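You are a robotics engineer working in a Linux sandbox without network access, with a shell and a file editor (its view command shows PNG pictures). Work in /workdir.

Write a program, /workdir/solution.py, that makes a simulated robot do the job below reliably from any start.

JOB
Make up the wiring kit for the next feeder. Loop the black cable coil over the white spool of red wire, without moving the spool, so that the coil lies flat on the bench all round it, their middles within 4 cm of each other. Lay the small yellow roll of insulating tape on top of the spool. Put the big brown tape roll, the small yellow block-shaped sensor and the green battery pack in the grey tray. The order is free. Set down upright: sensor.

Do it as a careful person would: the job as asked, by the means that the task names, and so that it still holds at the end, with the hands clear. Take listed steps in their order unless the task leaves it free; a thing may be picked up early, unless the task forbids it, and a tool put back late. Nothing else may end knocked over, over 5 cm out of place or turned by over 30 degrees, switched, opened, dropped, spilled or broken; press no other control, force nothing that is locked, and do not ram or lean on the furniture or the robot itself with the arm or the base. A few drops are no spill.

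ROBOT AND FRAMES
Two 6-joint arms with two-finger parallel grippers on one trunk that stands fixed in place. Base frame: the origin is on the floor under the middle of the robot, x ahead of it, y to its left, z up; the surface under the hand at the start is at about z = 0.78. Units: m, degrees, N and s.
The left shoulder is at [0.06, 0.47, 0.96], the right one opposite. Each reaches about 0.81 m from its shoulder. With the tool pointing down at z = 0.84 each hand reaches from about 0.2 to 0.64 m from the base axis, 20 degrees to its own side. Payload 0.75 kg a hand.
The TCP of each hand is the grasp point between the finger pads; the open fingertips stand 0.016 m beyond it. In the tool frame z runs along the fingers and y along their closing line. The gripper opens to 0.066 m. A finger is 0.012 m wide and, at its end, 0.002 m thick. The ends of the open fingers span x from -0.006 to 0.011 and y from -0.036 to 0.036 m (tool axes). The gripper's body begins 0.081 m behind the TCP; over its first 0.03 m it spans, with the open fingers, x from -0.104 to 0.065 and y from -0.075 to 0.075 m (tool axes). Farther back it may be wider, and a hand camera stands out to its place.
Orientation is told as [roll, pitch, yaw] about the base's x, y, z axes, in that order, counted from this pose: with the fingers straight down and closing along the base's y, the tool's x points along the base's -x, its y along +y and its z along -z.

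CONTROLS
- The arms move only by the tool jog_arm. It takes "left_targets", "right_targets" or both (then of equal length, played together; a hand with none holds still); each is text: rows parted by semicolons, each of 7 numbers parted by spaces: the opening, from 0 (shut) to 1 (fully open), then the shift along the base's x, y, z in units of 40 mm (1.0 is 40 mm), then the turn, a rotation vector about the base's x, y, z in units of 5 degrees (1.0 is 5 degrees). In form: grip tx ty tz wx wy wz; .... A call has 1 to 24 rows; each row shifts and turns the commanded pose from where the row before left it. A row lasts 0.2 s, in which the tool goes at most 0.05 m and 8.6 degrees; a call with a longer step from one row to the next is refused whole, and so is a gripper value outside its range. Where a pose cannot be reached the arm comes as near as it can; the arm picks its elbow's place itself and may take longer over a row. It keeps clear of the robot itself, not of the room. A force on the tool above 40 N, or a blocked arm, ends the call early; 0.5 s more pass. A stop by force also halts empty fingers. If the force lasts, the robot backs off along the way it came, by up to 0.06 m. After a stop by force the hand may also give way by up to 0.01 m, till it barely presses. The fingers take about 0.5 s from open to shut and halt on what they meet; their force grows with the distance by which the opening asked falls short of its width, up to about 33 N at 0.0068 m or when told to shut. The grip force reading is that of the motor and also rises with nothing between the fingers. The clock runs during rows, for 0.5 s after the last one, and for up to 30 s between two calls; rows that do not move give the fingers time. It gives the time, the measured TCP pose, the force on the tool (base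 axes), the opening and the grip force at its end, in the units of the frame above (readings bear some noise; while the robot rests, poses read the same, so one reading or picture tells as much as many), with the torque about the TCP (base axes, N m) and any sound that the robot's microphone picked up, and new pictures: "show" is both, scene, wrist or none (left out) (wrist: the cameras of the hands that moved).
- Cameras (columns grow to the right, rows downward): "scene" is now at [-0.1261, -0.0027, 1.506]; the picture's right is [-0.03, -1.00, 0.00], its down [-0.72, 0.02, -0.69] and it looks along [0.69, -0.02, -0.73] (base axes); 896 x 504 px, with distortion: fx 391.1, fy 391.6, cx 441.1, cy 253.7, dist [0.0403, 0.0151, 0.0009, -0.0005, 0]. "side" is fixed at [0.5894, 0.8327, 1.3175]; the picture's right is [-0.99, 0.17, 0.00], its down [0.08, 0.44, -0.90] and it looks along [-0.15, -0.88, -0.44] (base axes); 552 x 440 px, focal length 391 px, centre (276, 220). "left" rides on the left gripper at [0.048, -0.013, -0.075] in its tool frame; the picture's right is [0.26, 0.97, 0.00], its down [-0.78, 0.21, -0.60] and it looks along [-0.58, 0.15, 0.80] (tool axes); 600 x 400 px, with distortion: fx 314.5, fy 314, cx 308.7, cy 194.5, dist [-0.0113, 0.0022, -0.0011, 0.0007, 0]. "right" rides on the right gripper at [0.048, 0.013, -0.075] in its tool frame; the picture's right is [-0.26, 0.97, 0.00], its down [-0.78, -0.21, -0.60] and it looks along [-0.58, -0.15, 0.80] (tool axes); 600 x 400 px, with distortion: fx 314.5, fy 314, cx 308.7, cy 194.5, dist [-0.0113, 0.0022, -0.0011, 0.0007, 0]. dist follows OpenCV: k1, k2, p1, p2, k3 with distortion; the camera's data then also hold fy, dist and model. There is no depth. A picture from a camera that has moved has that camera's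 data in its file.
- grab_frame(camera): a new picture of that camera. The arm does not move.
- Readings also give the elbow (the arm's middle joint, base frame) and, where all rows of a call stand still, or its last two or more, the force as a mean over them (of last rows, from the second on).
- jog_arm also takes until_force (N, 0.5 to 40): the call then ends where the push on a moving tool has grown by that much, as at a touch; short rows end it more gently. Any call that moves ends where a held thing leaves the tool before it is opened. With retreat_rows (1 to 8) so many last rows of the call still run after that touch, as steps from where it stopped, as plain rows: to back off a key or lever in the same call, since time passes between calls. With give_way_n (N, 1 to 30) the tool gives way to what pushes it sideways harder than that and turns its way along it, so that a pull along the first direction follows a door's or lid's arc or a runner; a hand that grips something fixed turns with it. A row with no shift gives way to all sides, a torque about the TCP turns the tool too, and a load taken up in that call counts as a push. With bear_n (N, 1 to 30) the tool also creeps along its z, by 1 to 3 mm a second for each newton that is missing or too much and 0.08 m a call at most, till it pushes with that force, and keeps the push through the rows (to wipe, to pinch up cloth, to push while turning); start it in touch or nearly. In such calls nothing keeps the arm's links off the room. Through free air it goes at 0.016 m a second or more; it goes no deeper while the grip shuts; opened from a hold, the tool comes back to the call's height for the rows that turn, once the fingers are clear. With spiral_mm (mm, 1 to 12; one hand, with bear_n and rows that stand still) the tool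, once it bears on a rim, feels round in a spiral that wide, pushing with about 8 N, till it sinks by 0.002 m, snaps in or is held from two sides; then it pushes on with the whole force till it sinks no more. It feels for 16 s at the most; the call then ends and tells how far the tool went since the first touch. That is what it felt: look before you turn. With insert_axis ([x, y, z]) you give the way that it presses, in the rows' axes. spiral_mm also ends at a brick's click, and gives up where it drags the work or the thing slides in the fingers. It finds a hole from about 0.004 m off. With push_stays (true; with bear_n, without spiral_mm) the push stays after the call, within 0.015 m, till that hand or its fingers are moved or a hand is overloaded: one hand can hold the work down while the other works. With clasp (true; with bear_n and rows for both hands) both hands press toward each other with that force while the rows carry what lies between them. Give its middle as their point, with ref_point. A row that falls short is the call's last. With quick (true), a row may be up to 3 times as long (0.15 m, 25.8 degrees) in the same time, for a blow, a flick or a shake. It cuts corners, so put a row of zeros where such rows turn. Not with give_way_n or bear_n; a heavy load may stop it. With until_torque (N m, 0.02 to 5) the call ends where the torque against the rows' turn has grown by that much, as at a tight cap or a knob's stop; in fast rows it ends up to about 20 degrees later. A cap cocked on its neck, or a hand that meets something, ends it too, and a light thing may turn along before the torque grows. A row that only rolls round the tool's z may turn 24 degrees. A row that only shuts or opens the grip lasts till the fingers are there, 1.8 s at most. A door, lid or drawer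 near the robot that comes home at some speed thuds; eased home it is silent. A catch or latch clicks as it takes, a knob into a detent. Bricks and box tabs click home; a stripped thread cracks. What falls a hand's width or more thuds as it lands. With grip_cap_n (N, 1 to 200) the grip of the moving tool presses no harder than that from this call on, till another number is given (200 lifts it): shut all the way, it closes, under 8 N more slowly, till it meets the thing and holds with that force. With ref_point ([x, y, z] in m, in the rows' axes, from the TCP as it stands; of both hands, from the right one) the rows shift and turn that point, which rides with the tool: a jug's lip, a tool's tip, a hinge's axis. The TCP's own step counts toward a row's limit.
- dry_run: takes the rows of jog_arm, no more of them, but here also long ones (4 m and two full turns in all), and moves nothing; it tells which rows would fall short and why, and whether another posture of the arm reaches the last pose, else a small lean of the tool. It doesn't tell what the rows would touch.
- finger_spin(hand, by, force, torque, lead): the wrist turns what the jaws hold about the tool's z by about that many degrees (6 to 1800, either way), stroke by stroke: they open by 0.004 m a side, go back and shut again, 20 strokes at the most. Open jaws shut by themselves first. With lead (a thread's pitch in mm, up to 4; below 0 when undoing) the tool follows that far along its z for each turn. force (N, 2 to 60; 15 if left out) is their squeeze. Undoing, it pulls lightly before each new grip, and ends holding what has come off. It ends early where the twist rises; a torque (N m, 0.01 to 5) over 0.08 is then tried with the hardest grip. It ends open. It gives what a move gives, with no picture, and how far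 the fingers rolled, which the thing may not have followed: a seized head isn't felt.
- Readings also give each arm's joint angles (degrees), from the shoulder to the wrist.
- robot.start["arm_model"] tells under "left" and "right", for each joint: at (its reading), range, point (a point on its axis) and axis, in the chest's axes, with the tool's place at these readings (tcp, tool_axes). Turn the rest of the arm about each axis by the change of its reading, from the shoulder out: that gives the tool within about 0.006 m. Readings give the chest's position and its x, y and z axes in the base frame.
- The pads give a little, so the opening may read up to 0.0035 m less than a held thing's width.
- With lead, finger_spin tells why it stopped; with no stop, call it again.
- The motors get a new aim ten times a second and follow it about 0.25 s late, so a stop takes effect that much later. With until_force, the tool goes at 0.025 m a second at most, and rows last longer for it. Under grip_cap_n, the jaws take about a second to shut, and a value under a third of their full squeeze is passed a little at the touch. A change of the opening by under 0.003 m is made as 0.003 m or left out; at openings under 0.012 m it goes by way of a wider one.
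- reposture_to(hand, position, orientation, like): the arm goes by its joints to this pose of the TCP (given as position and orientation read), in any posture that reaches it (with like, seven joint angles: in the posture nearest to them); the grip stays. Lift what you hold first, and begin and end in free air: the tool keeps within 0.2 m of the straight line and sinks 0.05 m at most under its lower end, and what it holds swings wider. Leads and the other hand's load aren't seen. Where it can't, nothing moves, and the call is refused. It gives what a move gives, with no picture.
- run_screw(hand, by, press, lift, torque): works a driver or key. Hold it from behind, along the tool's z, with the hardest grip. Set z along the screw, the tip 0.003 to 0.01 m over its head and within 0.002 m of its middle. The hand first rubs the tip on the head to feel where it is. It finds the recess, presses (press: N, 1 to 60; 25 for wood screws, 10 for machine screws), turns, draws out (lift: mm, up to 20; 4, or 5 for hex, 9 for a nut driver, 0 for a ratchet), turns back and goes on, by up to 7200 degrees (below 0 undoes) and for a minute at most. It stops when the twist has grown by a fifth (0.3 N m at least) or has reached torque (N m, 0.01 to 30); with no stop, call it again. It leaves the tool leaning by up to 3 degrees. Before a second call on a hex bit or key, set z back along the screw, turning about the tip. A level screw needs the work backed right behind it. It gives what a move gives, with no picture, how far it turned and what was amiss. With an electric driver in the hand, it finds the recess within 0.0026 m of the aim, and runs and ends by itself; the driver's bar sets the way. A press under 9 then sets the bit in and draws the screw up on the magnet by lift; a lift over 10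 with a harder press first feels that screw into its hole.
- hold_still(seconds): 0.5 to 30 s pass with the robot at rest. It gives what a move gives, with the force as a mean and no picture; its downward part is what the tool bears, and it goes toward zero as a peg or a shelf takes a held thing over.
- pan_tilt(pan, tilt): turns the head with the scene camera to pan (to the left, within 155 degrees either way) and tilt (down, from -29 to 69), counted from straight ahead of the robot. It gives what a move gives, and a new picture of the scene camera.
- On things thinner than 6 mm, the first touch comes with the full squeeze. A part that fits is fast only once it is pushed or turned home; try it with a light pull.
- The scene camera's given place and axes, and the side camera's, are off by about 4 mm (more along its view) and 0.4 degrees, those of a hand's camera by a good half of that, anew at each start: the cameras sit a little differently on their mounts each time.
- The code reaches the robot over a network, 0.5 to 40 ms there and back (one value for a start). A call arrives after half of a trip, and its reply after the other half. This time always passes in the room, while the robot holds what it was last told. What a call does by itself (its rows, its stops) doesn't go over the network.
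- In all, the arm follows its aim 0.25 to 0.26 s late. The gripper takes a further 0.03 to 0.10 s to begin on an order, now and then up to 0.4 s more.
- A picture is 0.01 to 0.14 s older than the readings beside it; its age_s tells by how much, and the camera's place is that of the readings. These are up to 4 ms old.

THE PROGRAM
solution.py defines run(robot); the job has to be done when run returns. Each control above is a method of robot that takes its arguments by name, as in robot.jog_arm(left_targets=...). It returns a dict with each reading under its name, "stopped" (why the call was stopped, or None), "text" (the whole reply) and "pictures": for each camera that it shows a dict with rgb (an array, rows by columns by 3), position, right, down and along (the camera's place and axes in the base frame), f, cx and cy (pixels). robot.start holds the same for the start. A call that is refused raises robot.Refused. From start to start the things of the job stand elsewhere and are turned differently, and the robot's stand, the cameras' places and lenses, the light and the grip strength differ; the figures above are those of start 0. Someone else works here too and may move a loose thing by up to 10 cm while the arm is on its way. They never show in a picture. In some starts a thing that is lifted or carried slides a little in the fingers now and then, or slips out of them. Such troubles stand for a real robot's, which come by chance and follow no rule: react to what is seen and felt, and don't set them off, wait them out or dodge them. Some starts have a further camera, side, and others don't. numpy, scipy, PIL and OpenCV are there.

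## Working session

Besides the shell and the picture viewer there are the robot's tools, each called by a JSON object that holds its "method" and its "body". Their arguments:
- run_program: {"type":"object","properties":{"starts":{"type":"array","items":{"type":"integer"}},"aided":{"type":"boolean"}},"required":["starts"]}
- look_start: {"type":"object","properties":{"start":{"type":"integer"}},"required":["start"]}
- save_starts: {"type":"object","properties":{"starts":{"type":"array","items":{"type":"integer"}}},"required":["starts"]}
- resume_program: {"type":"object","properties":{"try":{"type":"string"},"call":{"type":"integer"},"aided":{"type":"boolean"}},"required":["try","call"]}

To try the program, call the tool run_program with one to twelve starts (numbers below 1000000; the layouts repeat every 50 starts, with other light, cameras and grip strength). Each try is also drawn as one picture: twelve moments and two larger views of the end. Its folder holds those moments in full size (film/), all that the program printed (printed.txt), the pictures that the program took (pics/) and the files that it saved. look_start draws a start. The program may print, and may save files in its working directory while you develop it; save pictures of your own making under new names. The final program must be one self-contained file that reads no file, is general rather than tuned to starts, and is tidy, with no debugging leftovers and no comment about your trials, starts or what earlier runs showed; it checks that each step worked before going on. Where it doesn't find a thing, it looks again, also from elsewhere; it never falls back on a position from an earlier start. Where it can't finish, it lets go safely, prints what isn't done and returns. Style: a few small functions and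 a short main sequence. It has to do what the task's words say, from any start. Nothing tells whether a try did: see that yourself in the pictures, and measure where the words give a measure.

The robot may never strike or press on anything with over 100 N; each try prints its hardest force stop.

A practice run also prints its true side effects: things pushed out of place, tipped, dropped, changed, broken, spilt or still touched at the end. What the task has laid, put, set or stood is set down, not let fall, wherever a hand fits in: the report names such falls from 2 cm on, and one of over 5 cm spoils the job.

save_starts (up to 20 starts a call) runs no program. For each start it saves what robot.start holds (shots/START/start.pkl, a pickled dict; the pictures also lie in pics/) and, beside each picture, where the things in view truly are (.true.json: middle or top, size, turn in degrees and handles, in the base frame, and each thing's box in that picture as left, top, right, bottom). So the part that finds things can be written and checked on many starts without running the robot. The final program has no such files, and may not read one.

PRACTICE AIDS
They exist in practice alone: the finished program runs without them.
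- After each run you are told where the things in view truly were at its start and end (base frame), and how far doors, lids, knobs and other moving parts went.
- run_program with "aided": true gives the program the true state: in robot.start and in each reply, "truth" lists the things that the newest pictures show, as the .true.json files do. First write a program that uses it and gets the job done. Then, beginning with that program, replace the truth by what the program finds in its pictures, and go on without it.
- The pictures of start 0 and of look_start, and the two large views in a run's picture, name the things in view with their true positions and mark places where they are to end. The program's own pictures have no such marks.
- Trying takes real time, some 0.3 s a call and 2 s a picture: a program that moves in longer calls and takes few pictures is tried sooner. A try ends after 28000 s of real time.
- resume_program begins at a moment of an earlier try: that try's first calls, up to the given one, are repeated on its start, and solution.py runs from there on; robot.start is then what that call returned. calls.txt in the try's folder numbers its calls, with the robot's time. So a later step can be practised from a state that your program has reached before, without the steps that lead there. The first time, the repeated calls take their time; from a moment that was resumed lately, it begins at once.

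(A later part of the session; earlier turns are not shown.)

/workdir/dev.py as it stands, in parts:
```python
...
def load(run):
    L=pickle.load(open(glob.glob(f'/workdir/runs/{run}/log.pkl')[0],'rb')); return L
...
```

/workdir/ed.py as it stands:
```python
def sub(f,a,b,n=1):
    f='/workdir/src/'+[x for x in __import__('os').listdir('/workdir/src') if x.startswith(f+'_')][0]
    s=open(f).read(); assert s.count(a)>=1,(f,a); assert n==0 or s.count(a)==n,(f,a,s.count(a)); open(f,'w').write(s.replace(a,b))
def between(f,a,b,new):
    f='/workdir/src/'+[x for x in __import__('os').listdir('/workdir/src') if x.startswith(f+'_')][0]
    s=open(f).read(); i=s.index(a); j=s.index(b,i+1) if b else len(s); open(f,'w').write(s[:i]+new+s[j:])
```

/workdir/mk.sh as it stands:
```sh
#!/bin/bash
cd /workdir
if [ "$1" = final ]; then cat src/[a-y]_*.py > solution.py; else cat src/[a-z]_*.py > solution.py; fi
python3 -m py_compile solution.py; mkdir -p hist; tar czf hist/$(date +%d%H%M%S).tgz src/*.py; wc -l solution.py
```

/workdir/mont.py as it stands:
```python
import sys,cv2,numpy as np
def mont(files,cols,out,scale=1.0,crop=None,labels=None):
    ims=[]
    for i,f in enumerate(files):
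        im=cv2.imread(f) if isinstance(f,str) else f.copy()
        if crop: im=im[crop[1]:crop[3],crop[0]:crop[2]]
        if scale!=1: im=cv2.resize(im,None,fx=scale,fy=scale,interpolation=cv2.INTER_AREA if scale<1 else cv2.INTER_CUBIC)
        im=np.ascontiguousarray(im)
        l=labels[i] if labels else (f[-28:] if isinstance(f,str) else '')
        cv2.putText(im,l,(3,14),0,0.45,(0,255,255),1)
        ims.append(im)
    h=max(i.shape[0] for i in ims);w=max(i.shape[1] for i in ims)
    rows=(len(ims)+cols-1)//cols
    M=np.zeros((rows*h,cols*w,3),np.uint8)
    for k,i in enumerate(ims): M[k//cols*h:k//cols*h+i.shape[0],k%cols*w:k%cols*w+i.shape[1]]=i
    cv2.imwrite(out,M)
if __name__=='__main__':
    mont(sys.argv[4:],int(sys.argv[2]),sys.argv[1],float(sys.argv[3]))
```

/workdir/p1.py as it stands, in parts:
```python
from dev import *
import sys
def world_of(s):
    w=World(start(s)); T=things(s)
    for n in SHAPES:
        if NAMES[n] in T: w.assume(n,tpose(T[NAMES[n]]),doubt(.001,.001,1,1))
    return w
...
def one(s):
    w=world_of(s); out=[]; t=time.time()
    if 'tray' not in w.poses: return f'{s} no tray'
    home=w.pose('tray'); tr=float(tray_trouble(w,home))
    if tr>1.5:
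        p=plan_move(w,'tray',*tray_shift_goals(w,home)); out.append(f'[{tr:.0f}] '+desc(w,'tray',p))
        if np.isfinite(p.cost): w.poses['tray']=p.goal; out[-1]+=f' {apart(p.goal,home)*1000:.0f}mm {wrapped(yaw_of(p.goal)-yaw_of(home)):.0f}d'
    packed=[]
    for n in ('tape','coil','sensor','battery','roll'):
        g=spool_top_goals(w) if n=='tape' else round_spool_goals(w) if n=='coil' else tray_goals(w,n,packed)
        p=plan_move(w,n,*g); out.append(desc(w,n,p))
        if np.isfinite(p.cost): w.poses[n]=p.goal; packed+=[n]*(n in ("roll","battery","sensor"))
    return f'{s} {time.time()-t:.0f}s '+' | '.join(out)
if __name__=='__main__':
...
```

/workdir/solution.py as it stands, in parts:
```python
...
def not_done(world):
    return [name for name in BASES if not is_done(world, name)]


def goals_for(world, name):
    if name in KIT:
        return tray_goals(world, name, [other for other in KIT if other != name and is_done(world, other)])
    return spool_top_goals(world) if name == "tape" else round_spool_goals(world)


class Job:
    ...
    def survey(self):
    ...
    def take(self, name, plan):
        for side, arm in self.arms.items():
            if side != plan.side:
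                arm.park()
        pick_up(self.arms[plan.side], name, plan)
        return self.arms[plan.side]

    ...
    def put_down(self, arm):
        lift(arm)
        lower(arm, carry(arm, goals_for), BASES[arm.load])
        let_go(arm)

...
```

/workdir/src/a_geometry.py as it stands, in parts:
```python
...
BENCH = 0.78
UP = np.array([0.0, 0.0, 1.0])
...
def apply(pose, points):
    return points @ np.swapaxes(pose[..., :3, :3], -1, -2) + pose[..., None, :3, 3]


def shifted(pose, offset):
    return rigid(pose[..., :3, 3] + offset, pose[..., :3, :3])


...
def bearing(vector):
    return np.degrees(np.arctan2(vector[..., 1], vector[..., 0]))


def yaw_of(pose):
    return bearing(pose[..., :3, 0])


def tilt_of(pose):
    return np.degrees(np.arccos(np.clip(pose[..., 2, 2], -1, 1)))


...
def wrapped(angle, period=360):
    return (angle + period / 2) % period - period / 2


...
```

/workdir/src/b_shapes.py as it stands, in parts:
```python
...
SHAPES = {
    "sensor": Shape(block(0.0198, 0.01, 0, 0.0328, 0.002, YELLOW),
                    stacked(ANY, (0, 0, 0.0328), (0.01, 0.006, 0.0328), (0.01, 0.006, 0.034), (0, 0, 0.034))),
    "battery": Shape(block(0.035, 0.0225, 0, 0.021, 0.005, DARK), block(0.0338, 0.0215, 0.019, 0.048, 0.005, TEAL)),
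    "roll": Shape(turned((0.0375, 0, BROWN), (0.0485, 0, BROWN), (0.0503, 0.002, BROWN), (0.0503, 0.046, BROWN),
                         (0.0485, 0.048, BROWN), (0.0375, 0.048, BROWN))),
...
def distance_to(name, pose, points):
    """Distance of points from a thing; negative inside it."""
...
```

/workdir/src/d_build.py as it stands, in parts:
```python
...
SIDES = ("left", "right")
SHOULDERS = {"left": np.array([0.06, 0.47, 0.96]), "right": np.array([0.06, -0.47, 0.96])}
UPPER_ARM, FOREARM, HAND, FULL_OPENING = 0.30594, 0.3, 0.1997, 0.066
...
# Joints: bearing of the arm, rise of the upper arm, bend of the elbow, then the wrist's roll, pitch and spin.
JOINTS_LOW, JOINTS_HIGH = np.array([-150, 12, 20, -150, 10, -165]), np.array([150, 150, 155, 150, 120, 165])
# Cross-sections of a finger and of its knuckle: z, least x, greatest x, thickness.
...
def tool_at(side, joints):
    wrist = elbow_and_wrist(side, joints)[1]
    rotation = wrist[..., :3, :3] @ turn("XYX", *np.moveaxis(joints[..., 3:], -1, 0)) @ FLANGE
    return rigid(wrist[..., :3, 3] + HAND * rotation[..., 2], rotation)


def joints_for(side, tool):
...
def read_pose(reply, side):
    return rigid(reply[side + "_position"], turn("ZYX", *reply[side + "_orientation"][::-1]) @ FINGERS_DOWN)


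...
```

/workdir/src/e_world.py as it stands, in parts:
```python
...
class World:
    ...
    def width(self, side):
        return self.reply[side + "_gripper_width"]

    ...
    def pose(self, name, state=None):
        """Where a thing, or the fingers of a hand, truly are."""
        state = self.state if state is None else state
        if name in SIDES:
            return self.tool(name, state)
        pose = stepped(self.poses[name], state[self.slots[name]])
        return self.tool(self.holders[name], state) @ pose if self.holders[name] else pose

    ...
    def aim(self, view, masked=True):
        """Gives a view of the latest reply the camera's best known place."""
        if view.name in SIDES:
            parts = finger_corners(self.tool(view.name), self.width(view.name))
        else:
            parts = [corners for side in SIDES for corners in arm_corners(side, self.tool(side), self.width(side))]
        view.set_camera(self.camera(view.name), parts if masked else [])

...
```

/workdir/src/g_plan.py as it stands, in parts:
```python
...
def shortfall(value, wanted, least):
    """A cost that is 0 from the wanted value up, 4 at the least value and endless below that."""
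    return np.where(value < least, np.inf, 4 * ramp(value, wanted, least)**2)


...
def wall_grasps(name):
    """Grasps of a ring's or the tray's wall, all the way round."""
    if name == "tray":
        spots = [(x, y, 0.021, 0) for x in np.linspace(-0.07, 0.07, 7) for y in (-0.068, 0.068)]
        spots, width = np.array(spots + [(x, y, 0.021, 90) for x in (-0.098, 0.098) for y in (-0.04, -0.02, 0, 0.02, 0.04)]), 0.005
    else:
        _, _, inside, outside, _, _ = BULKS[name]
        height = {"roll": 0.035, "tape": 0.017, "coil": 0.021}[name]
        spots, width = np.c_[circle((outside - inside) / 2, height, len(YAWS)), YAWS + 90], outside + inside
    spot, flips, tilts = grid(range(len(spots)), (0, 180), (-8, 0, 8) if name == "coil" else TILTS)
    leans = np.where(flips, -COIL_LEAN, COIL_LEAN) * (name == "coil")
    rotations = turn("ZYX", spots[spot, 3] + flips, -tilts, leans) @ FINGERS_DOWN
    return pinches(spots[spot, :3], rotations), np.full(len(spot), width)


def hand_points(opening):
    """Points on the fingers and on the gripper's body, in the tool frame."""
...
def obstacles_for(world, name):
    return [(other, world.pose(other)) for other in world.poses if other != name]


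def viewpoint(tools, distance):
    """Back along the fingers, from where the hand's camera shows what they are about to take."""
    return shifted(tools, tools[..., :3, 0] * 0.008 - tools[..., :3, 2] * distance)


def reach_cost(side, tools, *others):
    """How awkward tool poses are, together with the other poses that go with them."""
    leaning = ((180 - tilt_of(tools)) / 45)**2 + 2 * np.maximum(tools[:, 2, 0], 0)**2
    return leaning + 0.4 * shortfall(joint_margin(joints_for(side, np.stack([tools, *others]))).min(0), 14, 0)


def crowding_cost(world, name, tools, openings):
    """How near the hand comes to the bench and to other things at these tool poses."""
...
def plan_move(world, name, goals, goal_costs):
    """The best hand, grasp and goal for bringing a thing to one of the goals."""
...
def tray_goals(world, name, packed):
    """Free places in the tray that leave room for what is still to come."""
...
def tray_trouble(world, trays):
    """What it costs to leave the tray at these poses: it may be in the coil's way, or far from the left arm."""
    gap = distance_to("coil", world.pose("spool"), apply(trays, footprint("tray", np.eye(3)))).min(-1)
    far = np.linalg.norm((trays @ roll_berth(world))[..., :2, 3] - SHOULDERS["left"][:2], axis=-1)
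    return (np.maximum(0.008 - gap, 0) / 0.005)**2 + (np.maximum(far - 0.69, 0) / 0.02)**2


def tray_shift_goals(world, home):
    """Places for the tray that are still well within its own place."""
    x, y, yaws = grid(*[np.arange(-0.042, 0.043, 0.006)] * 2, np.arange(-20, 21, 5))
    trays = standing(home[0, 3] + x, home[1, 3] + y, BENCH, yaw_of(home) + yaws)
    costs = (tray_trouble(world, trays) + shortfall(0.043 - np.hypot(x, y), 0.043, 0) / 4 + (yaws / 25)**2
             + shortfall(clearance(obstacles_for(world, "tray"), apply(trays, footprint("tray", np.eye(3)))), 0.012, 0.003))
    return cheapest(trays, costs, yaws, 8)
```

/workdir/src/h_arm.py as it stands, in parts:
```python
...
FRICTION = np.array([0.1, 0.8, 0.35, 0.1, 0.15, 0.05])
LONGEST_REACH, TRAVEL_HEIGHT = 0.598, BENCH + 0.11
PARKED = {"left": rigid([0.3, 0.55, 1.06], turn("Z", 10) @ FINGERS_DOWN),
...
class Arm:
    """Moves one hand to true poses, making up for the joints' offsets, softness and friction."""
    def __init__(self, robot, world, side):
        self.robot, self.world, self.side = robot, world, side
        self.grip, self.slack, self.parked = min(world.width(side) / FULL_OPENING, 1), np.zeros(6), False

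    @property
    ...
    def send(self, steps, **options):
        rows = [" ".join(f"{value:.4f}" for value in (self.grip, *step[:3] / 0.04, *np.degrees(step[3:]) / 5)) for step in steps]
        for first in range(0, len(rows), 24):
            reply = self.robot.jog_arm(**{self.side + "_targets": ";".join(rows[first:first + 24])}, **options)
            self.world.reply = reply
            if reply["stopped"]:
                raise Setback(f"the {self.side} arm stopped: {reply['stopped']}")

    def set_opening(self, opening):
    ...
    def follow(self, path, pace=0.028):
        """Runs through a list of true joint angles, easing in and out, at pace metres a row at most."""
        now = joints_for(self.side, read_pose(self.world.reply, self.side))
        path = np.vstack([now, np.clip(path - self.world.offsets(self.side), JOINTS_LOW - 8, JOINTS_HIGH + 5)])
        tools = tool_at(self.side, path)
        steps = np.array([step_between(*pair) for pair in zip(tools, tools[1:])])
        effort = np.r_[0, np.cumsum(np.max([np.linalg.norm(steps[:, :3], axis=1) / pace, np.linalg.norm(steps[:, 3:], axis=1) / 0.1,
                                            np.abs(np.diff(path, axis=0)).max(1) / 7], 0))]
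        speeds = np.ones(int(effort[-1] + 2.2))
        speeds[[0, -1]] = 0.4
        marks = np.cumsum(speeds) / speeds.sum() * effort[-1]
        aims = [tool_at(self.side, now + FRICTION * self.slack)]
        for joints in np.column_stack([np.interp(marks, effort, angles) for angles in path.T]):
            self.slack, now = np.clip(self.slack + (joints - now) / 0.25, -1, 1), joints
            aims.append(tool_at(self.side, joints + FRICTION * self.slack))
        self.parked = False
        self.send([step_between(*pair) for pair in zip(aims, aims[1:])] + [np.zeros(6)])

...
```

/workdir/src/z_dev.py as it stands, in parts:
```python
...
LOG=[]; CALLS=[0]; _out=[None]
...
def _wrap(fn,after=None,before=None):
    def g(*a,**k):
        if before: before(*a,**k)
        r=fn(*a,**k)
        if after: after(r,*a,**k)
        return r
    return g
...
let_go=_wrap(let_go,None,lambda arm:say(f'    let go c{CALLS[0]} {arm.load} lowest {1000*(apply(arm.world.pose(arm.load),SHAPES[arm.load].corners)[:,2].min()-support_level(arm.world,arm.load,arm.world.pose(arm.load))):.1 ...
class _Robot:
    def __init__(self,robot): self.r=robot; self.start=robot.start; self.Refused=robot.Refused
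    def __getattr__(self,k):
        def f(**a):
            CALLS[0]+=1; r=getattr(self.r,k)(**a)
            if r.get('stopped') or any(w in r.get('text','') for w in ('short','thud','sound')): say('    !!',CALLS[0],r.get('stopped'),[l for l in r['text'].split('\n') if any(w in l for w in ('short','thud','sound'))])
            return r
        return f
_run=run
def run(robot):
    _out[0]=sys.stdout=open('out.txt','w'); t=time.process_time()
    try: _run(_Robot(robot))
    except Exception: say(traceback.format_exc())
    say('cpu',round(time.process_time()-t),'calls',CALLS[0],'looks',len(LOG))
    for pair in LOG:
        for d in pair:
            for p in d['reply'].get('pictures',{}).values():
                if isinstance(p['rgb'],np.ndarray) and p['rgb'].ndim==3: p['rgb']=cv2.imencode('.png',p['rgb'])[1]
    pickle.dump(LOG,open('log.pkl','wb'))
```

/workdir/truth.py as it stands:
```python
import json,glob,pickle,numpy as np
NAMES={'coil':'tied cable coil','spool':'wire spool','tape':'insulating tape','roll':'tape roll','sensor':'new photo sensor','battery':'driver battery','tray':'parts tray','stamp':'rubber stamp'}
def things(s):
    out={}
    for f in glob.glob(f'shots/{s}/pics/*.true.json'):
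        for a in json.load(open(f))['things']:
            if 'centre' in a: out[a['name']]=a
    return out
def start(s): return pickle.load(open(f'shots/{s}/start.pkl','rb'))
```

```bash
cd /workdir; export OMP_NUM_THREADS=1; python3 - <<'EOF'
from dev import *
L=load('012_start4'); print(L[19][1]['reply']['text'][:1100]); print([k for k in L[19][1]['reply']])
EOF
cat > e1.py <<'EOF'
from ed import *
sub('d','np.array([-150, 12, 20, -150, 10, -165])','np.array([-150, 12, 36, -150, 10, -165])')
sub('h','LONGEST_REACH, TRAVEL_HEIGHT = 0.598, BENCH + 0.11','LONGEST_REACH, TRAVEL_HEIGHT = 0.577, BENCH + 0.11')
sub('h','''        self.grip, self.slack, self.parked = min(world.width(side) / FULL_OPENING, 1), np.zeros(6), False
''','''        self.grip, self.parked = min(world.width(side) / FULL_OPENING, 1), False
        self.aim, self.slack = self.read_joints(), np.zeros(6)

    def read_joints(self):
        return joints_for(self.side, read_pose(self.world.reply, self.side))
''')
sub('h','''            if reply["stopped"]:
''','''            if reply["stopped"]:
                self.aim, self.slack = self.read_joints(), np.zeros(6)
''')
sub('h','''        now = joints_for(self.side, read_pose(self.world.reply, self.side))
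        path =''','''        now = self.read_joints()
        path =''')
sub('h','''        aims = [tool_at(self.side, now + FRICTION * self.slack)]
''','''        aims, sag = [tool_at(self.side, self.aim)], self.aim - now - FRICTION * self.slack
''')
sub('h','''            aims.append(tool_at(self.side, joints + FRICTION * self.slack))
''','''            self.aim = joints + sag + FRICTION * self.slack
            aims.append(tool_at(self.side, self.aim))
''')
sub('z',"CALLS[0]+=1; r=getattr(self.r,k)(**a)\n","CALLS[0]+=1; r=getattr(self.r,k)(**a)\n            for s in SIDES:\n                if s+'_targets' in a: TRACE.append((CALLS[0],s,joints_for(s,read_pose(r,s)),ARMS[s].aim.copy(),r[s+'_contact_force'],ARMS[s].load,r[s+'_gripper_width'],bool(r.get('stopped'))))\n")
sub('z',"class _Robot:","TRACE=[]; ARMS={}\nArm.__init__=_wrap(Arm.__init__,lambda r,arm,*a:ARMS.__setitem__(arm.side,arm))\nclass _Robot:")
sub('z',"    pickle.dump(LOG,","    pickle.dump(TRACE,open('trace.pkl','wb')); pickle.dump(LOG,")
s=open('p1.py').read().replace("return f'{s} {time.time()-t:.0f}s '+' | '.join(out)","return f'{s} '+' | '.join(o for o in out if 'tray' in o or '---' in o or float(o.split()[2])>float(os.environ.get('TH',3)))").replace('import sys','import sys,os'); open('p1.py','w').write(s)
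EOF
python3 e1.py; ./mk.sh; python3 p1.py | awk 'NF>1'
```

```text
time: 168.2
left_position: [0.308, 0.541, 1.079]
left_orientation: [-0.7, -2.4, 8.6]
left_contact_force: [1.3, -1.5, -0.1]
left_mean force: [0.61, 0.26, -0.07]
left_torque: [-0.02, 0.06, 0.0]
left_gripper_width: 0.0658
left_grasp_force: 0.1
left_joint angles: [-16.7, -20.6, 0.0, 107.4, 1.0, 90.9, -8.1]
left_elbow: [0.012, 0.4558, 1.2618]
right_position: [0.5292, -0.1413, 0.9235]
right_orientation: [3.0, -1.5, -45.0]
right_contact_force: [-20.3, -13.8, -10.3]
right_mean force: [-21.85, -15.68, -10.32]
right_torque: [-0.12, -0.04, 0.03]
right_gripper_width: 0.0502
right_grasp_force: 33.2
right_joint angles: [35.4, 47.6, 0.0, 41.5, -1.0, 87.7, 80.3]
right_elbow: [0.2731, -0.319, 1.118]
right joints allow a turn about the tool's z of: [90.0, -250.0]
chest position: [0.0003, -0.0, 0.9598]
chest axes: [[1.0, 0.0, -0.0001], [0.0, 1.0, 0.0], [0.0001, 0.0, 1.0]]
head pan, tilt: [0.1, 50.0]
stops so far: 2, the hardest at 40 N
['stopped', 'text', 'time', 'left_position', 'left_orientation', 'left_contact_force', 'left_mean force', 'left_torque', 'left_gripper_width', 'left_grasp_force', 'left_joint angles', 'left_elbow', 'right_position', 'right_orientation', 'right_contact_force', 'right_mean force', 'right_torque', 'right_gripper_width', 'right_grasp_force', 'right_joint angles', 'right_elbow', "right joints allow a turn about the tool's z of", 'chest position', 'chest axes', 'head pan, tilt', 'stops so far', 'truth', 'pictures']
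1403 solution.py
0 [27] tray l 0.7 t20 18mm -10d
2 roll l 3.9 t42
3 [17] tray r 4.2 t20 42mm 15d | batt --- | roll l 3.9 t48
4 [11] tray l 0.2 t10 12mm 5d | tape r 3.6 t42
5 [6] tray l 0.1 t-0 13mm 0d
7 tape r 3.2 t28 | roll l 6.6 t42
9 batt --- | roll l 3.1 t42
10 batt l 6.3 t45 | roll l 3.2 t42
12 [6] tray l 1.7 t20 38mm 5d | batt l 3.2 t30 | roll l 4.0 t42
14 no tray
17 [4] tray l 0.2 t10 8mm 5d
22 [28] tray l 1.5 t20 36mm -15d | roll l 3.3 t42
25 [10] tray l 0.1 t-0 12mm -5d
26 [27] tray l 0.3 t-0 13mm -10d | tape l 3.7 t42 | coil r 3.2 t-11
29 [30] tray l 4.9 t28 42mm 20d | batt l 6.4 t38 | roll l 6.7 t48
31 [2] tray l 1.2 t28 22mm -5d | batt l 8.4 t45
32 roll l 3.8 t42
33 roll l 3.1 t35
34 [14] tray l 0.7 t20 22mm -5d
35 [27] tray l 0.4 t-0 27mm -5d
37 [6] tray l 1.7 t20 38mm 0d | roll l 4.4 t42
38 [7] tray l 2.1 t20 42mm -5d | roll l 5.9 t42
```

```bash
cd /workdir; export OMP_NUM_THREADS=1; cat > e1.py <<'EOF'
from ed import *
sub('g','"roll": 0.035,','"roll": 0.029,')
sub('g','np.maximum(far - 0.69, 0) / 0.02','np.maximum(far - 0.675, 0) / 0.02')
sub('g','np.arange(-0.042, 0.043, 0.006)','np.arange(-0.04, 0.041, 0.005)')
sub('g','shortfall(0.043 - np.hypot(x, y), 0.043, 0)','shortfall(0.041 - np.hypot(x, y), 0.041, 0)')
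EOF
python3 e1.py; cat > p3.py <<'EOF'
from p1 import *
import copy
def one(s):
    w=world_of(s); out=[]
    if 'tray' not in w.poses: return f'{s} no tray'
    home=w.pose('tray'); tr=float(tray_trouble(w,home))
    if tr>1.5:
        p=plan_move(w,'tray',*tray_shift_goals(w,home)); out.append(f'[{tr:.0f} {p.cost:.1f}]')
        if np.isfinite(p.cost): w.poses['tray']=p.goal
    w.poses['coil']=w.pose('spool'); w.poses['tape']=shifted(w.pose('spool'),UP*.064); P=dict(w.poses)
    for order in ('rsb','rbs','sbr','bsr','brs'):
        w.poses=dict(P); packed=[]; o=order
        for c in order:
            n={'r':'roll','s':'sensor','b':'battery'}[c]; p=plan_move(w,n,*tray_goals(w,n,packed)); o+=f' {p.cost:.1f}'+('R' if p.side=='right' else '')
            if np.isfinite(p.cost): w.poses[n]=p.goal; packed.append(n)
        out.append(o)
    return f'{s} '+' | '.join(out)
if __name__=='__main__':
    from multiprocessing import Pool
    with Pool(2) as P:
        for l in P.imap(one,[int(a) for a in sys.argv[1:]]): print(l)
EOF
python3 p3.py 0 1 2 3 6 7 9 10 11 12 22 29 31 32 33 37 38 39
```

```text
0 [27 0.8] | rsb 2.1 0.6 2.3 | rbs 2.1 3.4 5.4 | sbr 0.6 1.1 2.1 | bsr 2.4 4.8 2.2 | brs 2.4 3.2 7.1
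1 rsb 1.0 0.5 1.2 | rbs 1.0 2.7 1.7 | sbr 0.3 0.5 0.5 | bsr 2.0 1.3 0.5 | brs 2.0 1.0 2.8
2 [2 0.9] | rsb 2.3 1.0 2.4 | rbs 2.3 3.6 6.4 | sbr 1.0 1.3 2.7 | bsr 2.6 6.0 2.3 | brs 2.6 3.6 inf
3 [24 7.2] | rsb 3.7 3.2 inf | rbs 3.7 inf 3.2 | sbr 3.2 inf 3.7 | bsr inf 3.2 3.7 | brs inf 3.7 3.2
6 rsb 1.6 0.6 2.3 | rbs 1.6 3.1 5.6 | sbr 0.6 1.4 1.2 | bsr 2.4 5.0 1.2 | brs 2.4 1.7 6.4
7 [2 0.7] | rsb 2.4 1.2 2.6 | rbs 2.4 3.3 0.7 | sbr 1.2 2.2 4.9 | bsr 3.0 0.5 5.5 | brs 3.0 5.8 0.5
9 [2 0.7] | rsb 2.3 1.5 4.4 | rbs 2.3 4.4 inf | sbr 1.5 3.0 2.0 | bsr 3.6 10.9 3.1 | brs 3.6 3.3 inf
10 rsb 2.4 2.4 8.1 | rbs 2.4 4.5 8.2R | sbr 2.4 6.3 3.9 | bsr 4.1 7.6R 2.8 | brs 4.1 3.0 7.6R
11 rsb 2.6 0.9 4.3 | rbs 2.6 4.2 7.9 | sbr 0.9 2.8 2.8 | bsr 3.5 7.8 2.8 | brs 3.5 4.1 7.8
12 [10 2.9] | rsb 2.7 1.7 5.5 | rbs 2.7 3.5 6.6 | sbr 1.7 5.2 4.8 | bsr 3.2 7.3 3.9 | brs 3.2 5.1 6.8
22 [30 1.8] | rsb 2.4 0.9 2.6 | rbs 2.4 3.8 7.2 | sbr 0.9 1.4 3.1 | bsr 3.0 4.6 4.5 | brs 3.0 4.7 4.7
29 [34 7.9] | rsb 4.7 2.1 6.5 | rbs 4.7 4.4 inf | sbr 2.2 6.4 9.3 | bsr 4.0 inf 10.1 | brs 4.0 10.1 inf
31 [5 1.8] | rsb 2.5 2.5 8.0 | rbs 2.5 4.6 inf | sbr 2.5 6.3 2.9 | bsr 3.6 inf 3.3 | brs 3.6 3.3 inf
32 rsb 2.9 1.7 2.3 | rbs 2.9 3.7 2.6 | sbr 1.7 1.8 5.0 | bsr 3.0 3.5 8.2 | brs 3.0 8.5 3.5
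33 rsb 1.9 1.3 2.8 | rbs 1.9 3.3 0.5 | sbr 1.3 2.0 3.6 | bsr 3.0 0.5 4.0 | brs 3.0 4.2 0.5
37 [10 2.9] | rsb 2.6 1.6 2.3 | rbs 2.6 3.7 8.1 | sbr 1.7 4.4 3.6 | bsr 3.2 9.1 3.5 | brs 3.2 4.8 11.6
38 [12 3.7] | rsb 3.2 1.7 2.3 | rbs 3.2 3.8 1.6 | sbr 1.7 1.4 6.5 | bsr 3.3 6.6 8.8 | brs 3.3 9.1 6.4
39 rsb 1.9 0.5 2.3 | rbs 1.9 3.8 4.8 | sbr 0.5 1.5 1.7 | bsr 3.1 4.3 2.2 | brs 3.1 2.9 6.5
```

```bash
cd /workdir; export OMP_NUM_THREADS=1; cat > p4.py <<'EOF'
from p1 import *
def terms(w,n,p):
    s=p.side; t0=w.pose(n)@p.grasp; t=p.goal@p.grasp; ob=obstacles_for(w,n); f,b=(apply(t,x) for x in hand_points(p.width+.009))
    fp=apply(p.goal,SHAPES[n].points); fp=fp[fp[:,2]>.79]
    who=lambda P:min((round(1000*distance_to(k,q,P).min()),k[:4]) for k,q in ob)
    return f"{n[:4]} {s[0]} {p.cost:.1f} t{(180-tilt_of(t))*-np.sign(t[2,0]):.0f} pick[{reach_cost(s,t0[None],shifted(t0,UP*.05)[None],viewpoint(t0,.11)[None])[0]:.1f} {crowding_cost(w,n,t0[None],np.array([min(.066,p.width+.022)]))[0]:.1f}] put[{reach_cost(s,t[None],shifted(t,UP*.065)[None])[0]:.1f} bend{joints_for(s,t)[2]:.0f} f{who(f)} b{who(b)} bz{1000*(b[:,2].min()-BENCH):.0f} thing{who(fp)}]"
def one(a):
    s,order=a.split(':'); s=int(s); w=world_of(s); out=[]
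    home=w.pose('tray'); tr=float(tray_trouble(w,home))
    if tr>1.5:
        p=plan_move(w,'tray',*tray_shift_goals(w,home))
        if np.isfinite(p.cost): w.poses['tray']=p.goal
    T=w.pose('tray'); v=T[:2,3]-SHOULDERS['left'][:2]; out.append(f"dist {np.linalg.norm(v):.3f} axis {wrapped(yaw_of(T)-bearing(v),180):.0f}")
    w.poses['coil']=w.pose('spool'); w.poses['tape']=shifted(w.pose('spool'),UP*.064); packed=[]
    for c in order:
        n={'r':'roll','s':'sensor','b':'battery'}[c]; p=plan_move(w,n,*tray_goals(w,n,packed))
        if np.isfinite(p.cost): out.append(terms(w,n,p)); w.poses[n]=p.goal; packed.append(n)
        else: out.append(n+' ---')
    return f'{a} '+'\n   '.join(out)
if __name__=='__main__':
    from multiprocessing import Pool
    with Pool(2) as P:
        for l in P.imap(one,sys.argv[1:]): print(l)
EOF
python3 p4.py 10:rsb 10:rbs 31:rsb 29:rsb 12:rsb 3:rsb
```

```text
10:rsb dist 0.683 axis 89
   roll l 2.4 t42 pick[0.9 0.0] put[0.9 bend51 f(14, 'tray') b(27, 'tray') bz52 thing(9, 'tray')]
   sens l 2.4 t30 pick[0.4 0.0] put[0.5 bend51 f(11, 'tray') b(61, 'roll') bz67 thing(9, 'tray')]
   batt l 8.1 t45 pick[1.0 0.0] put[1.5 bend44 f(3, 'roll') b(18, 'sens') bz49 thing(5, 'sens')]
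10:rbs dist 0.683 axis 89
   roll l 2.4 t42 pick[0.9 0.0] put[0.9 bend51 f(14, 'tray') b(27, 'tray') bz52 thing(9, 'tray')]
   batt l 4.5 t38 pick[0.7 0.0] put[0.7 bend54 f(7, 'roll') b(49, 'tray') bz62 thing(9, 'tray')]
   sens r 8.2 t38 pick[0.9 0.0] put[0.7 bend54 f(2, 'tray') b(5, 'coil') bz55 thing(10, 'tray')]
31:rsb dist 0.675 axis -81
   roll l 2.5 t35 pick[0.6 0.0] put[1.0 bend46 f(25, 'tray') b(37, 'tray') bz62 thing(9, 'tray')]
   sens l 2.5 t30 pick[0.4 0.0] put[0.4 bend57 f(11, 'roll') b(60, 'roll') bz67 thing(9, 'tray')]
   batt l 8.0 t45 pick[1.0 0.0] put[1.2 bend52 f(5, 'roll') b(19, 'tray') bz49 thing(3, 'sens')]
29:rsb dist 0.694 axis -50
   roll l 4.7 t48 pick[1.1 0.0] put[1.5 bend45 f(30, 'tray') b(13, 'tray') bz43 thing(9, 'tray')]
   sens l 2.1 t30 pick[0.4 0.0] put[0.6 bend49 f(11, 'tray') b(29, 'coil') bz67 thing(9, 'tray')]
   batt l 6.5 t38 pick[0.8 0.0] put[1.4 bend44 f(5, 'sens') b(32, 'tray') bz62 thing(3, 'sens')]
12:rsb dist 0.667 axis 46
   roll l 2.7 t42 pick[0.9 0.0] put[1.0 bend48 f(33, 'tray') b(22, 'tray') bz52 thing(9, 'tray')]
   sens l 1.7 t23 pick[0.2 0.0] put[0.3 bend53 f(11, 'tray') b(62, 'roll') bz78 thing(9, 'tray')]
   batt l 5.5 t30 pick[1.3 0.3] put[0.7 bend49 f(10, 'sens') b(40, 'sens') bz73 thing(3, 'sens')]
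3:rsb dist 0.714 axis 81
   roll l 3.7 t48 pick[1.1 0.0] put[1.6 bend44 f(26, 'tray') b(25, 'tray') bz43 thing(9, 'tray')]
   sens l 3.2 t38 pick[0.7 0.0] put[0.7 bend50 f(11, 'tray') b(56, 'coil') bz55 thing(13, 'tray')]
   battery ---
```

```bash
cd /workdir; cat > x2.py <<'EOF'
def _run(robot):
    robot.jog_arm(left_targets="1 0 0 1 0 0 0;1 0 0 0 0 0 0;1 0 0 0 0 0 0;1 0 0 0 0 0 0")
    robot.start=robot.jog_arm(left_targets="1 0 0 0 0 0 0",right_targets="1 0 0 0 0 0 0",show='both')
    job=Job(robot); job.survey(); w=job.world
    job.put_down(job.take('roll',plan_move(w,'roll',*goals_for(w,'roll')))); job.survey(); print(not_done(w))
EOF
./mk.sh; cat x2.py >> solution.py
```

```text
1403 solution.py
```

{"method": "resume_program", "body": {"try": "012_start12", "call": 196, "aided": true}}

```text
start 12: the program ran to its end; ended at 366 s after 1 calls; force stops 0; side effects: tape was dropped, not set down; tape roll was let fall 12 cm into its place; picture: runs/013_start12/film.png
truly, at the start (base frame, m): tied cable coil middle [0.451, -0.371, 0.805], turned 7.0 degrees; assembly bench near end top [0.6, -0.2, 0.78], turned 180.0 degrees; insulating tape middle [0.271, -0.125, 0.789], turned -103.0 degrees; wire spool middle [0.461, -0.17, 0.812], turned 180.0 degrees; tape roll middle [0.349, 0.123, 0.804], turned -67.0 degrees; parts tray top [0.608, 0.023, 0.784], turned -9.0 degrees; new photo sensor middle [0.301, 0.303, 0.797], turned 57.0 degrees; driver battery middle [0.451, 0.294, 0.804], turned 140.0 degrees; parts tray middle [0.608, 0.023, 0.795], turned -9.0 degrees; rubber stamp middle [0.4, 0.45, 0.819], turned 180.0 degrees
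truly, at the end (base frame, m): tied cable coil middle [0.461, -0.173, 0.805], turned 4.0 degrees; assembly bench near end top [0.6, -0.2, 0.78], turned 180.0 degrees; insulating tape middle [0.461, -0.17, 0.853], turned -114.0 degrees; wire spool middle [0.461, -0.17, 0.812], turned 180.0 degrees; tape roll middle [0.619, 0.06, 0.807], turned 15.0 degrees; parts tray top [0.572, 0.049, 0.784], turned -3.0 degrees; new photo sensor middle [0.523, 0.093, 0.8], turned -3.0 degrees; driver battery middle [0.513, 0.035, 0.807], turned 98.0 degrees; parts tray middle [0.572, 0.049, 0.795], turned -3.0 degrees; test feeder plug middle [0.4, -0.6, 0.828], turned 180.0 degrees; spanner middle [0.8, 0.25, 0.784], turned -150.0 degrees; pliers middle [0.649, 0.357, 0.788], turned 180.0 degrees; test feeder outfeed shaft middle [0.454, -0.827, 0.896], turned to 0.0 degrees (shut 0.0, open 360.0); test feeder outfeed shaft middle [0.489, -0.827, 0.913], turned to 0.0 degrees (shut 0.0, open 360.0); test feeder outfeed shaft middle [0.525, -0.827, 0.931], turned to 0.0 degrees (shut 0.0, open 360.0); test feeder outfeed shaft middle [0.561, -0.827, 0.949], turned to 0.0 degrees (shut 0.0, open 360.0)
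truly, parts that move: test feeder outfeed shaft turns from 0 (shut) to 360 (open) degrees: 0 at the start, 0 to 0 on the way, 0 at the end; test feeder outfeed shaft turns from 0 (shut) to 360 (open) degrees: 0 at the start, 0 to 0 on the way, 0 at the end; test feeder gate knob turns from 0 (shut) to 180 (open) degrees: 90 at the start, 90 to 90 on the way, 90 at the end; test feeder gate slides from 0 (shut) to 8 (open) mm: 3.7 at the start, 3.7 to 3.7 on the way, 3.7 at the end; test feeder outfeed shaft turns from 0 (shut) to 360 (open) degrees: 0 at the start, 0 to 0 on the way, 0 at the end; test feeder feed shaft turns from 0 (shut) to 360 (open) degrees: 0 at the start, 0 to 0 on the way, 0 at the end; test feeder outfeed shaft turns from 0 (shut) to 360 (open) degrees: 0 at the start, 0 to 0 on the way, 0 at the end; test feeder outfeed shaft turns from 0 (shut) to 360 (open) degrees: 0 at the start, 0 to 0 on the way, 0 at the end
```

```bash
cd /workdir; python3 sm.py 013
```

```text
== 013_start12 <Traceback (most recent call last):> <File "solution.py", line 1396, in run> <try: _run(_Robot(robot))> <~~~~^^^^^^^^^^^^^^^> <File "solution.py", line 1405, in _run> <robot.jog_arm(left_targets="1 0 0 1 0 0 0;1 0 0 0 0 0 0;1 0 0 0 0 0 0;1 0 0 0 0 0 0")> <~~~~~~~~~~~~~^^^^^^^^^^^^^^^^^^^^^^^^^^^^^^^^^^^^^^^^^^^^^^^^^^^^^^^^^^^^^^^^^^^^^^^^> <File "solution.py", line 1389, in f> <if s+'_targets' in a: TRACE.append((CALLS[0],s,joints_for(s,read_pose(r,s)),ARMS[s].aim.copy(),r[s+'_contact_force'],ARMS[s].load,r[s+'_gripper_width'> <~~~~^^^> <KeyError: 'left'> <> <cpu 0 calls 1 looks 0>
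```

```bash
cd /workdir; ls; wc -l src/*; cat mk.sh; cat x2.py; cat src/z_dev.py
```

```text
__pycache__
crops.py
dev.py
e1.py
ed.py
hist
mk.sh
mont.py
p1.py
p2.py
p3.py
p4.py
pics
plot.py
rp.py
runs
shots
sm.py
solution.py
src
start0
summ.py
t1.py
t10.py
t11.py
t12.py
t13.py
t14.py
t15.py
t16.py
t17.py
t2.py
t3.py
t4.py
t5.py
t6.py
t7.py
t8.py
t9.py
truth.py
v
vw.py
x1.py
x2.py
   92 src/a_geometry.py
  126 src/b_shapes.py
  207 src/c_vision.py
   74 src/d_build.py
  108 src/e_world.py
   55 src/exp2.py
  169 src/f_find.py
  193 src/g_plan.py
  118 src/h_arm.py
  242 src/i_job.py
   24 src/kin0.py
   74 src/z_dev.py
 1482 total
#!/bin/bash
cd /workdir
if [ "$1" = final ]; then cat src/[a-y]_*.py > solution.py; else cat src/[a-z]_*.py > solution.py; fi
python3 -m py_compile solution.py; mkdir -p hist; tar czf hist/$(date +%d%H%M%S).tgz src/*.py; wc -l solution.py
def _run(robot):
    robot.jog_arm(left_targets="1 0 0 1 0 0 0;1 0 0 0 0 0 0;1 0 0 0 0 0 0;1 0 0 0 0 0 0")
    robot.start=robot.jog_arm(left_targets="1 0 0 0 0 0 0",right_targets="1 0 0 0 0 0 0",show='both')
    job=Job(robot); job.survey(); w=job.world
    job.put_down(job.take('roll',plan_move(w,'roll',*goals_for(w,'roll')))); job.survey(); print(not_done(w))


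# ================= development logger
import sys, pickle, time, traceback, copy
NAMES={'coil':'tied cable coil','spool':'wire spool','tape':'insulating tape','roll':'tape roll','sensor':'new photo sensor','battery':'driver battery','tray':'parts tray','stamp':'rubber stamp'}
LOG=[]; CALLS=[0]; _out=[None]
def say(*a): print(*a,file=_out[0],flush=True)
def _truth(world,name):
    a=[t for t in world.reply.get('truth',[]) if t['name']==NAMES[name] and 'centre' in t]
    return a[0] if a else None
def _err(world,name):
    a=_truth(world,name)
    if not a or name not in world.poses: return ''
    p=world.pose(name); c=apply(p,np.array([[0,0,BULKS[name][4]/2]]))[0]; e=np.round((c-a['centre'])*1000).astype(int)
    return f"e({e[0]},{e[1]},{e[2]}"+('' if name in ROUND else f",{wrapped(yaw_of(p)-a['yaw'],180):.0f}d")+(f" tilt {tilt_of(p):.0f}/{a['tilt']}" if a['tilt'] or tilt_of(p)>1.5 else '')+')'
_line=[]
def _wrap(fn,after=None,before=None):
    def g(*a,**k):
        if before: before(*a,**k)
        r=fn(*a,**k)
        if after: after(r,*a,**k)
        return r
    return g
_q=[0,0]
def _note(r,*a): _q[:]=r.match,r.shown
likeliest=_wrap(likeliest,lambda r,*a:_note(r[0])); best_anywhere=_wrap(best_anywhere,_note); World.learn=_wrap(World.learn,_note)
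def _tr(r,world,view,name):
    if r!='hidden': _line.append(f"{name[:4]}@{view.name[0]}{'*' if world.holders.get(name) else ''}:{'' if r=='there' else r if isinstance(r,str) else 'found'}{_q[0]:.2f}/{_q[1]:.1f}"+(_err(world,name) if view.name!='scene' or r!='there' or world.holders.get(name) else ''))
track=_wrap(track,_tr); track_held=_wrap(track_held,_tr); find=_wrap(find,_tr)
def _snap(world):
    return {k:(v if k=='reply' else copy.deepcopy(v)) for k,v in world.__dict__.items()}
def _flush(tag,world):
    say(f"  L{len(LOG)} c{CALLS[0]} t{world.reply['time']:.0f} {tag}",' '.join(_line)); _line.clear(); LOG.append((_pre[0],_snap(world)))
_pre=[None]
Arm.take_pictures=_wrap(Arm.take_pictures,lambda r,arm:_pre.__setitem__(0,_snap(arm.world)))
look=_wrap(look,lambda r,arm:_flush(arm.side[0],arm.world))
Job.survey=_wrap(Job.survey,lambda r,j,*a:_flush('survey',j.world),lambda j,*a:_pre.__setitem__(0,_snap(j.world)))
def _cr(r,arm,*a): say(f'    goal c{CALLS[0]} {arm.load} held',(inverse(arm.tool)@arm.world.pose(arm.load))[:3,3].round(3),'sag',round(180-tilt_of(r@inverse(arm.world.pose(arm.load))@arm.tool)),'q',joints_for(arm.side,arm.tool).round(),'z',r[2,3].round(3))
carry=_wrap(carry,_cr)
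def _pl(p,world,name,*a):
    if np.isfinite(p.cost):
        t=p.goal@p.grasp; say(f'PLAN {name} {p.side} cost {p.cost:.1f} tilt {(180-tilt_of(t))*-np.sign(t[2,0]):.0f} w {p.width:.3f} q',joints_for(p.side,t).round(),'goal',p.goal[:3,3].round(3))
    else: say('PLAN',name,'none')
plan_move=_wrap(plan_move,_pl)
def _mv(r,arm,goal,tolerance=.002,*a,**k):
    if arm.miss(goal)>tolerance*1.5 or VERBOSE:
        s=step_between(within_reach(arm.side,goal),arm.tool); say(f'    move c{CALLS[0]} tol {tolerance} miss',(s[:3]*1000).round(1),np.degrees(s[3:]).round(1),'F',arm.world.reply[arm.side+'_contact_force'])
VERBOSE=False
Arm.move=_wrap(Arm.move,_mv)
Arm.set_opening=_wrap(Arm.set_opening,lambda r,arm,o:say(f'    shut c{CALLS[0]} width',arm.world.width(arm.side),arm.world.reply[arm.side+'_grasp_force']) if o==0 else None)
let_go=_wrap(let_go,None,lambda arm:say(f'    let go c{CALLS[0]} {arm.load} lowest {1000*(apply(arm.world.pose(arm.load),SHAPES[arm.load].corners)[:,2].min()-support_level(arm.world,arm.load,arm.world.pose(arm.load))):.1f} tilt {tilt_of(arm.world.pose(arm.load)):.1f} F',arm.world.reply[arm.side+'_contact_force'],arm.world.width(arm.side)))
TRACE=[]; ARMS={}
Arm.__init__=_wrap(Arm.__init__,lambda r,arm,*a:ARMS.__setitem__(arm.side,arm))
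class _Robot:
    def __init__(self,robot): self.r=robot; self.start=robot.start; self.Refused=robot.Refused
    def __getattr__(self,k):
        def f(**a):
            CALLS[0]+=1; r=getattr(self.r,k)(**a)
            for s in SIDES:
                if s+'_targets' in a: TRACE.append((CALLS[0],s,joints_for(s,read_pose(r,s)),ARMS[s].aim.copy(),r[s+'_contact_force'],ARMS[s].load,r[s+'_gripper_width'],bool(r.get('stopped'))))
            if r.get('stopped') or any(w in r.get('text','') for w in ('short','thud','sound')): say('    !!',CALLS[0],r.get('stopped'),[l for l in r['text'].split('\n') if any(w in l for w in ('short','thud','sound'))])
            return r
        return f
_run=run
def run(robot):
    _out[0]=sys.stdout=open('out.txt','w'); t=time.process_time()
    try: _run(_Robot(robot))
    except Exception: say(traceback.format_exc())
    say('cpu',round(time.process_time()-t),'calls',CALLS[0],'looks',len(LOG))
    for pair in LOG:
        for d in pair:
            for p in d['reply'].get('pictures',{}).values():
                if isinstance(p['rgb'],np.ndarray) and p['rgb'].ndim==3: p['rgb']=cv2.imencode('.png',p['rgb'])[1]
    pickle.dump(TRACE,open('trace.pkl','wb')); pickle.dump(LOG,open('log.pkl','wb'))
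```

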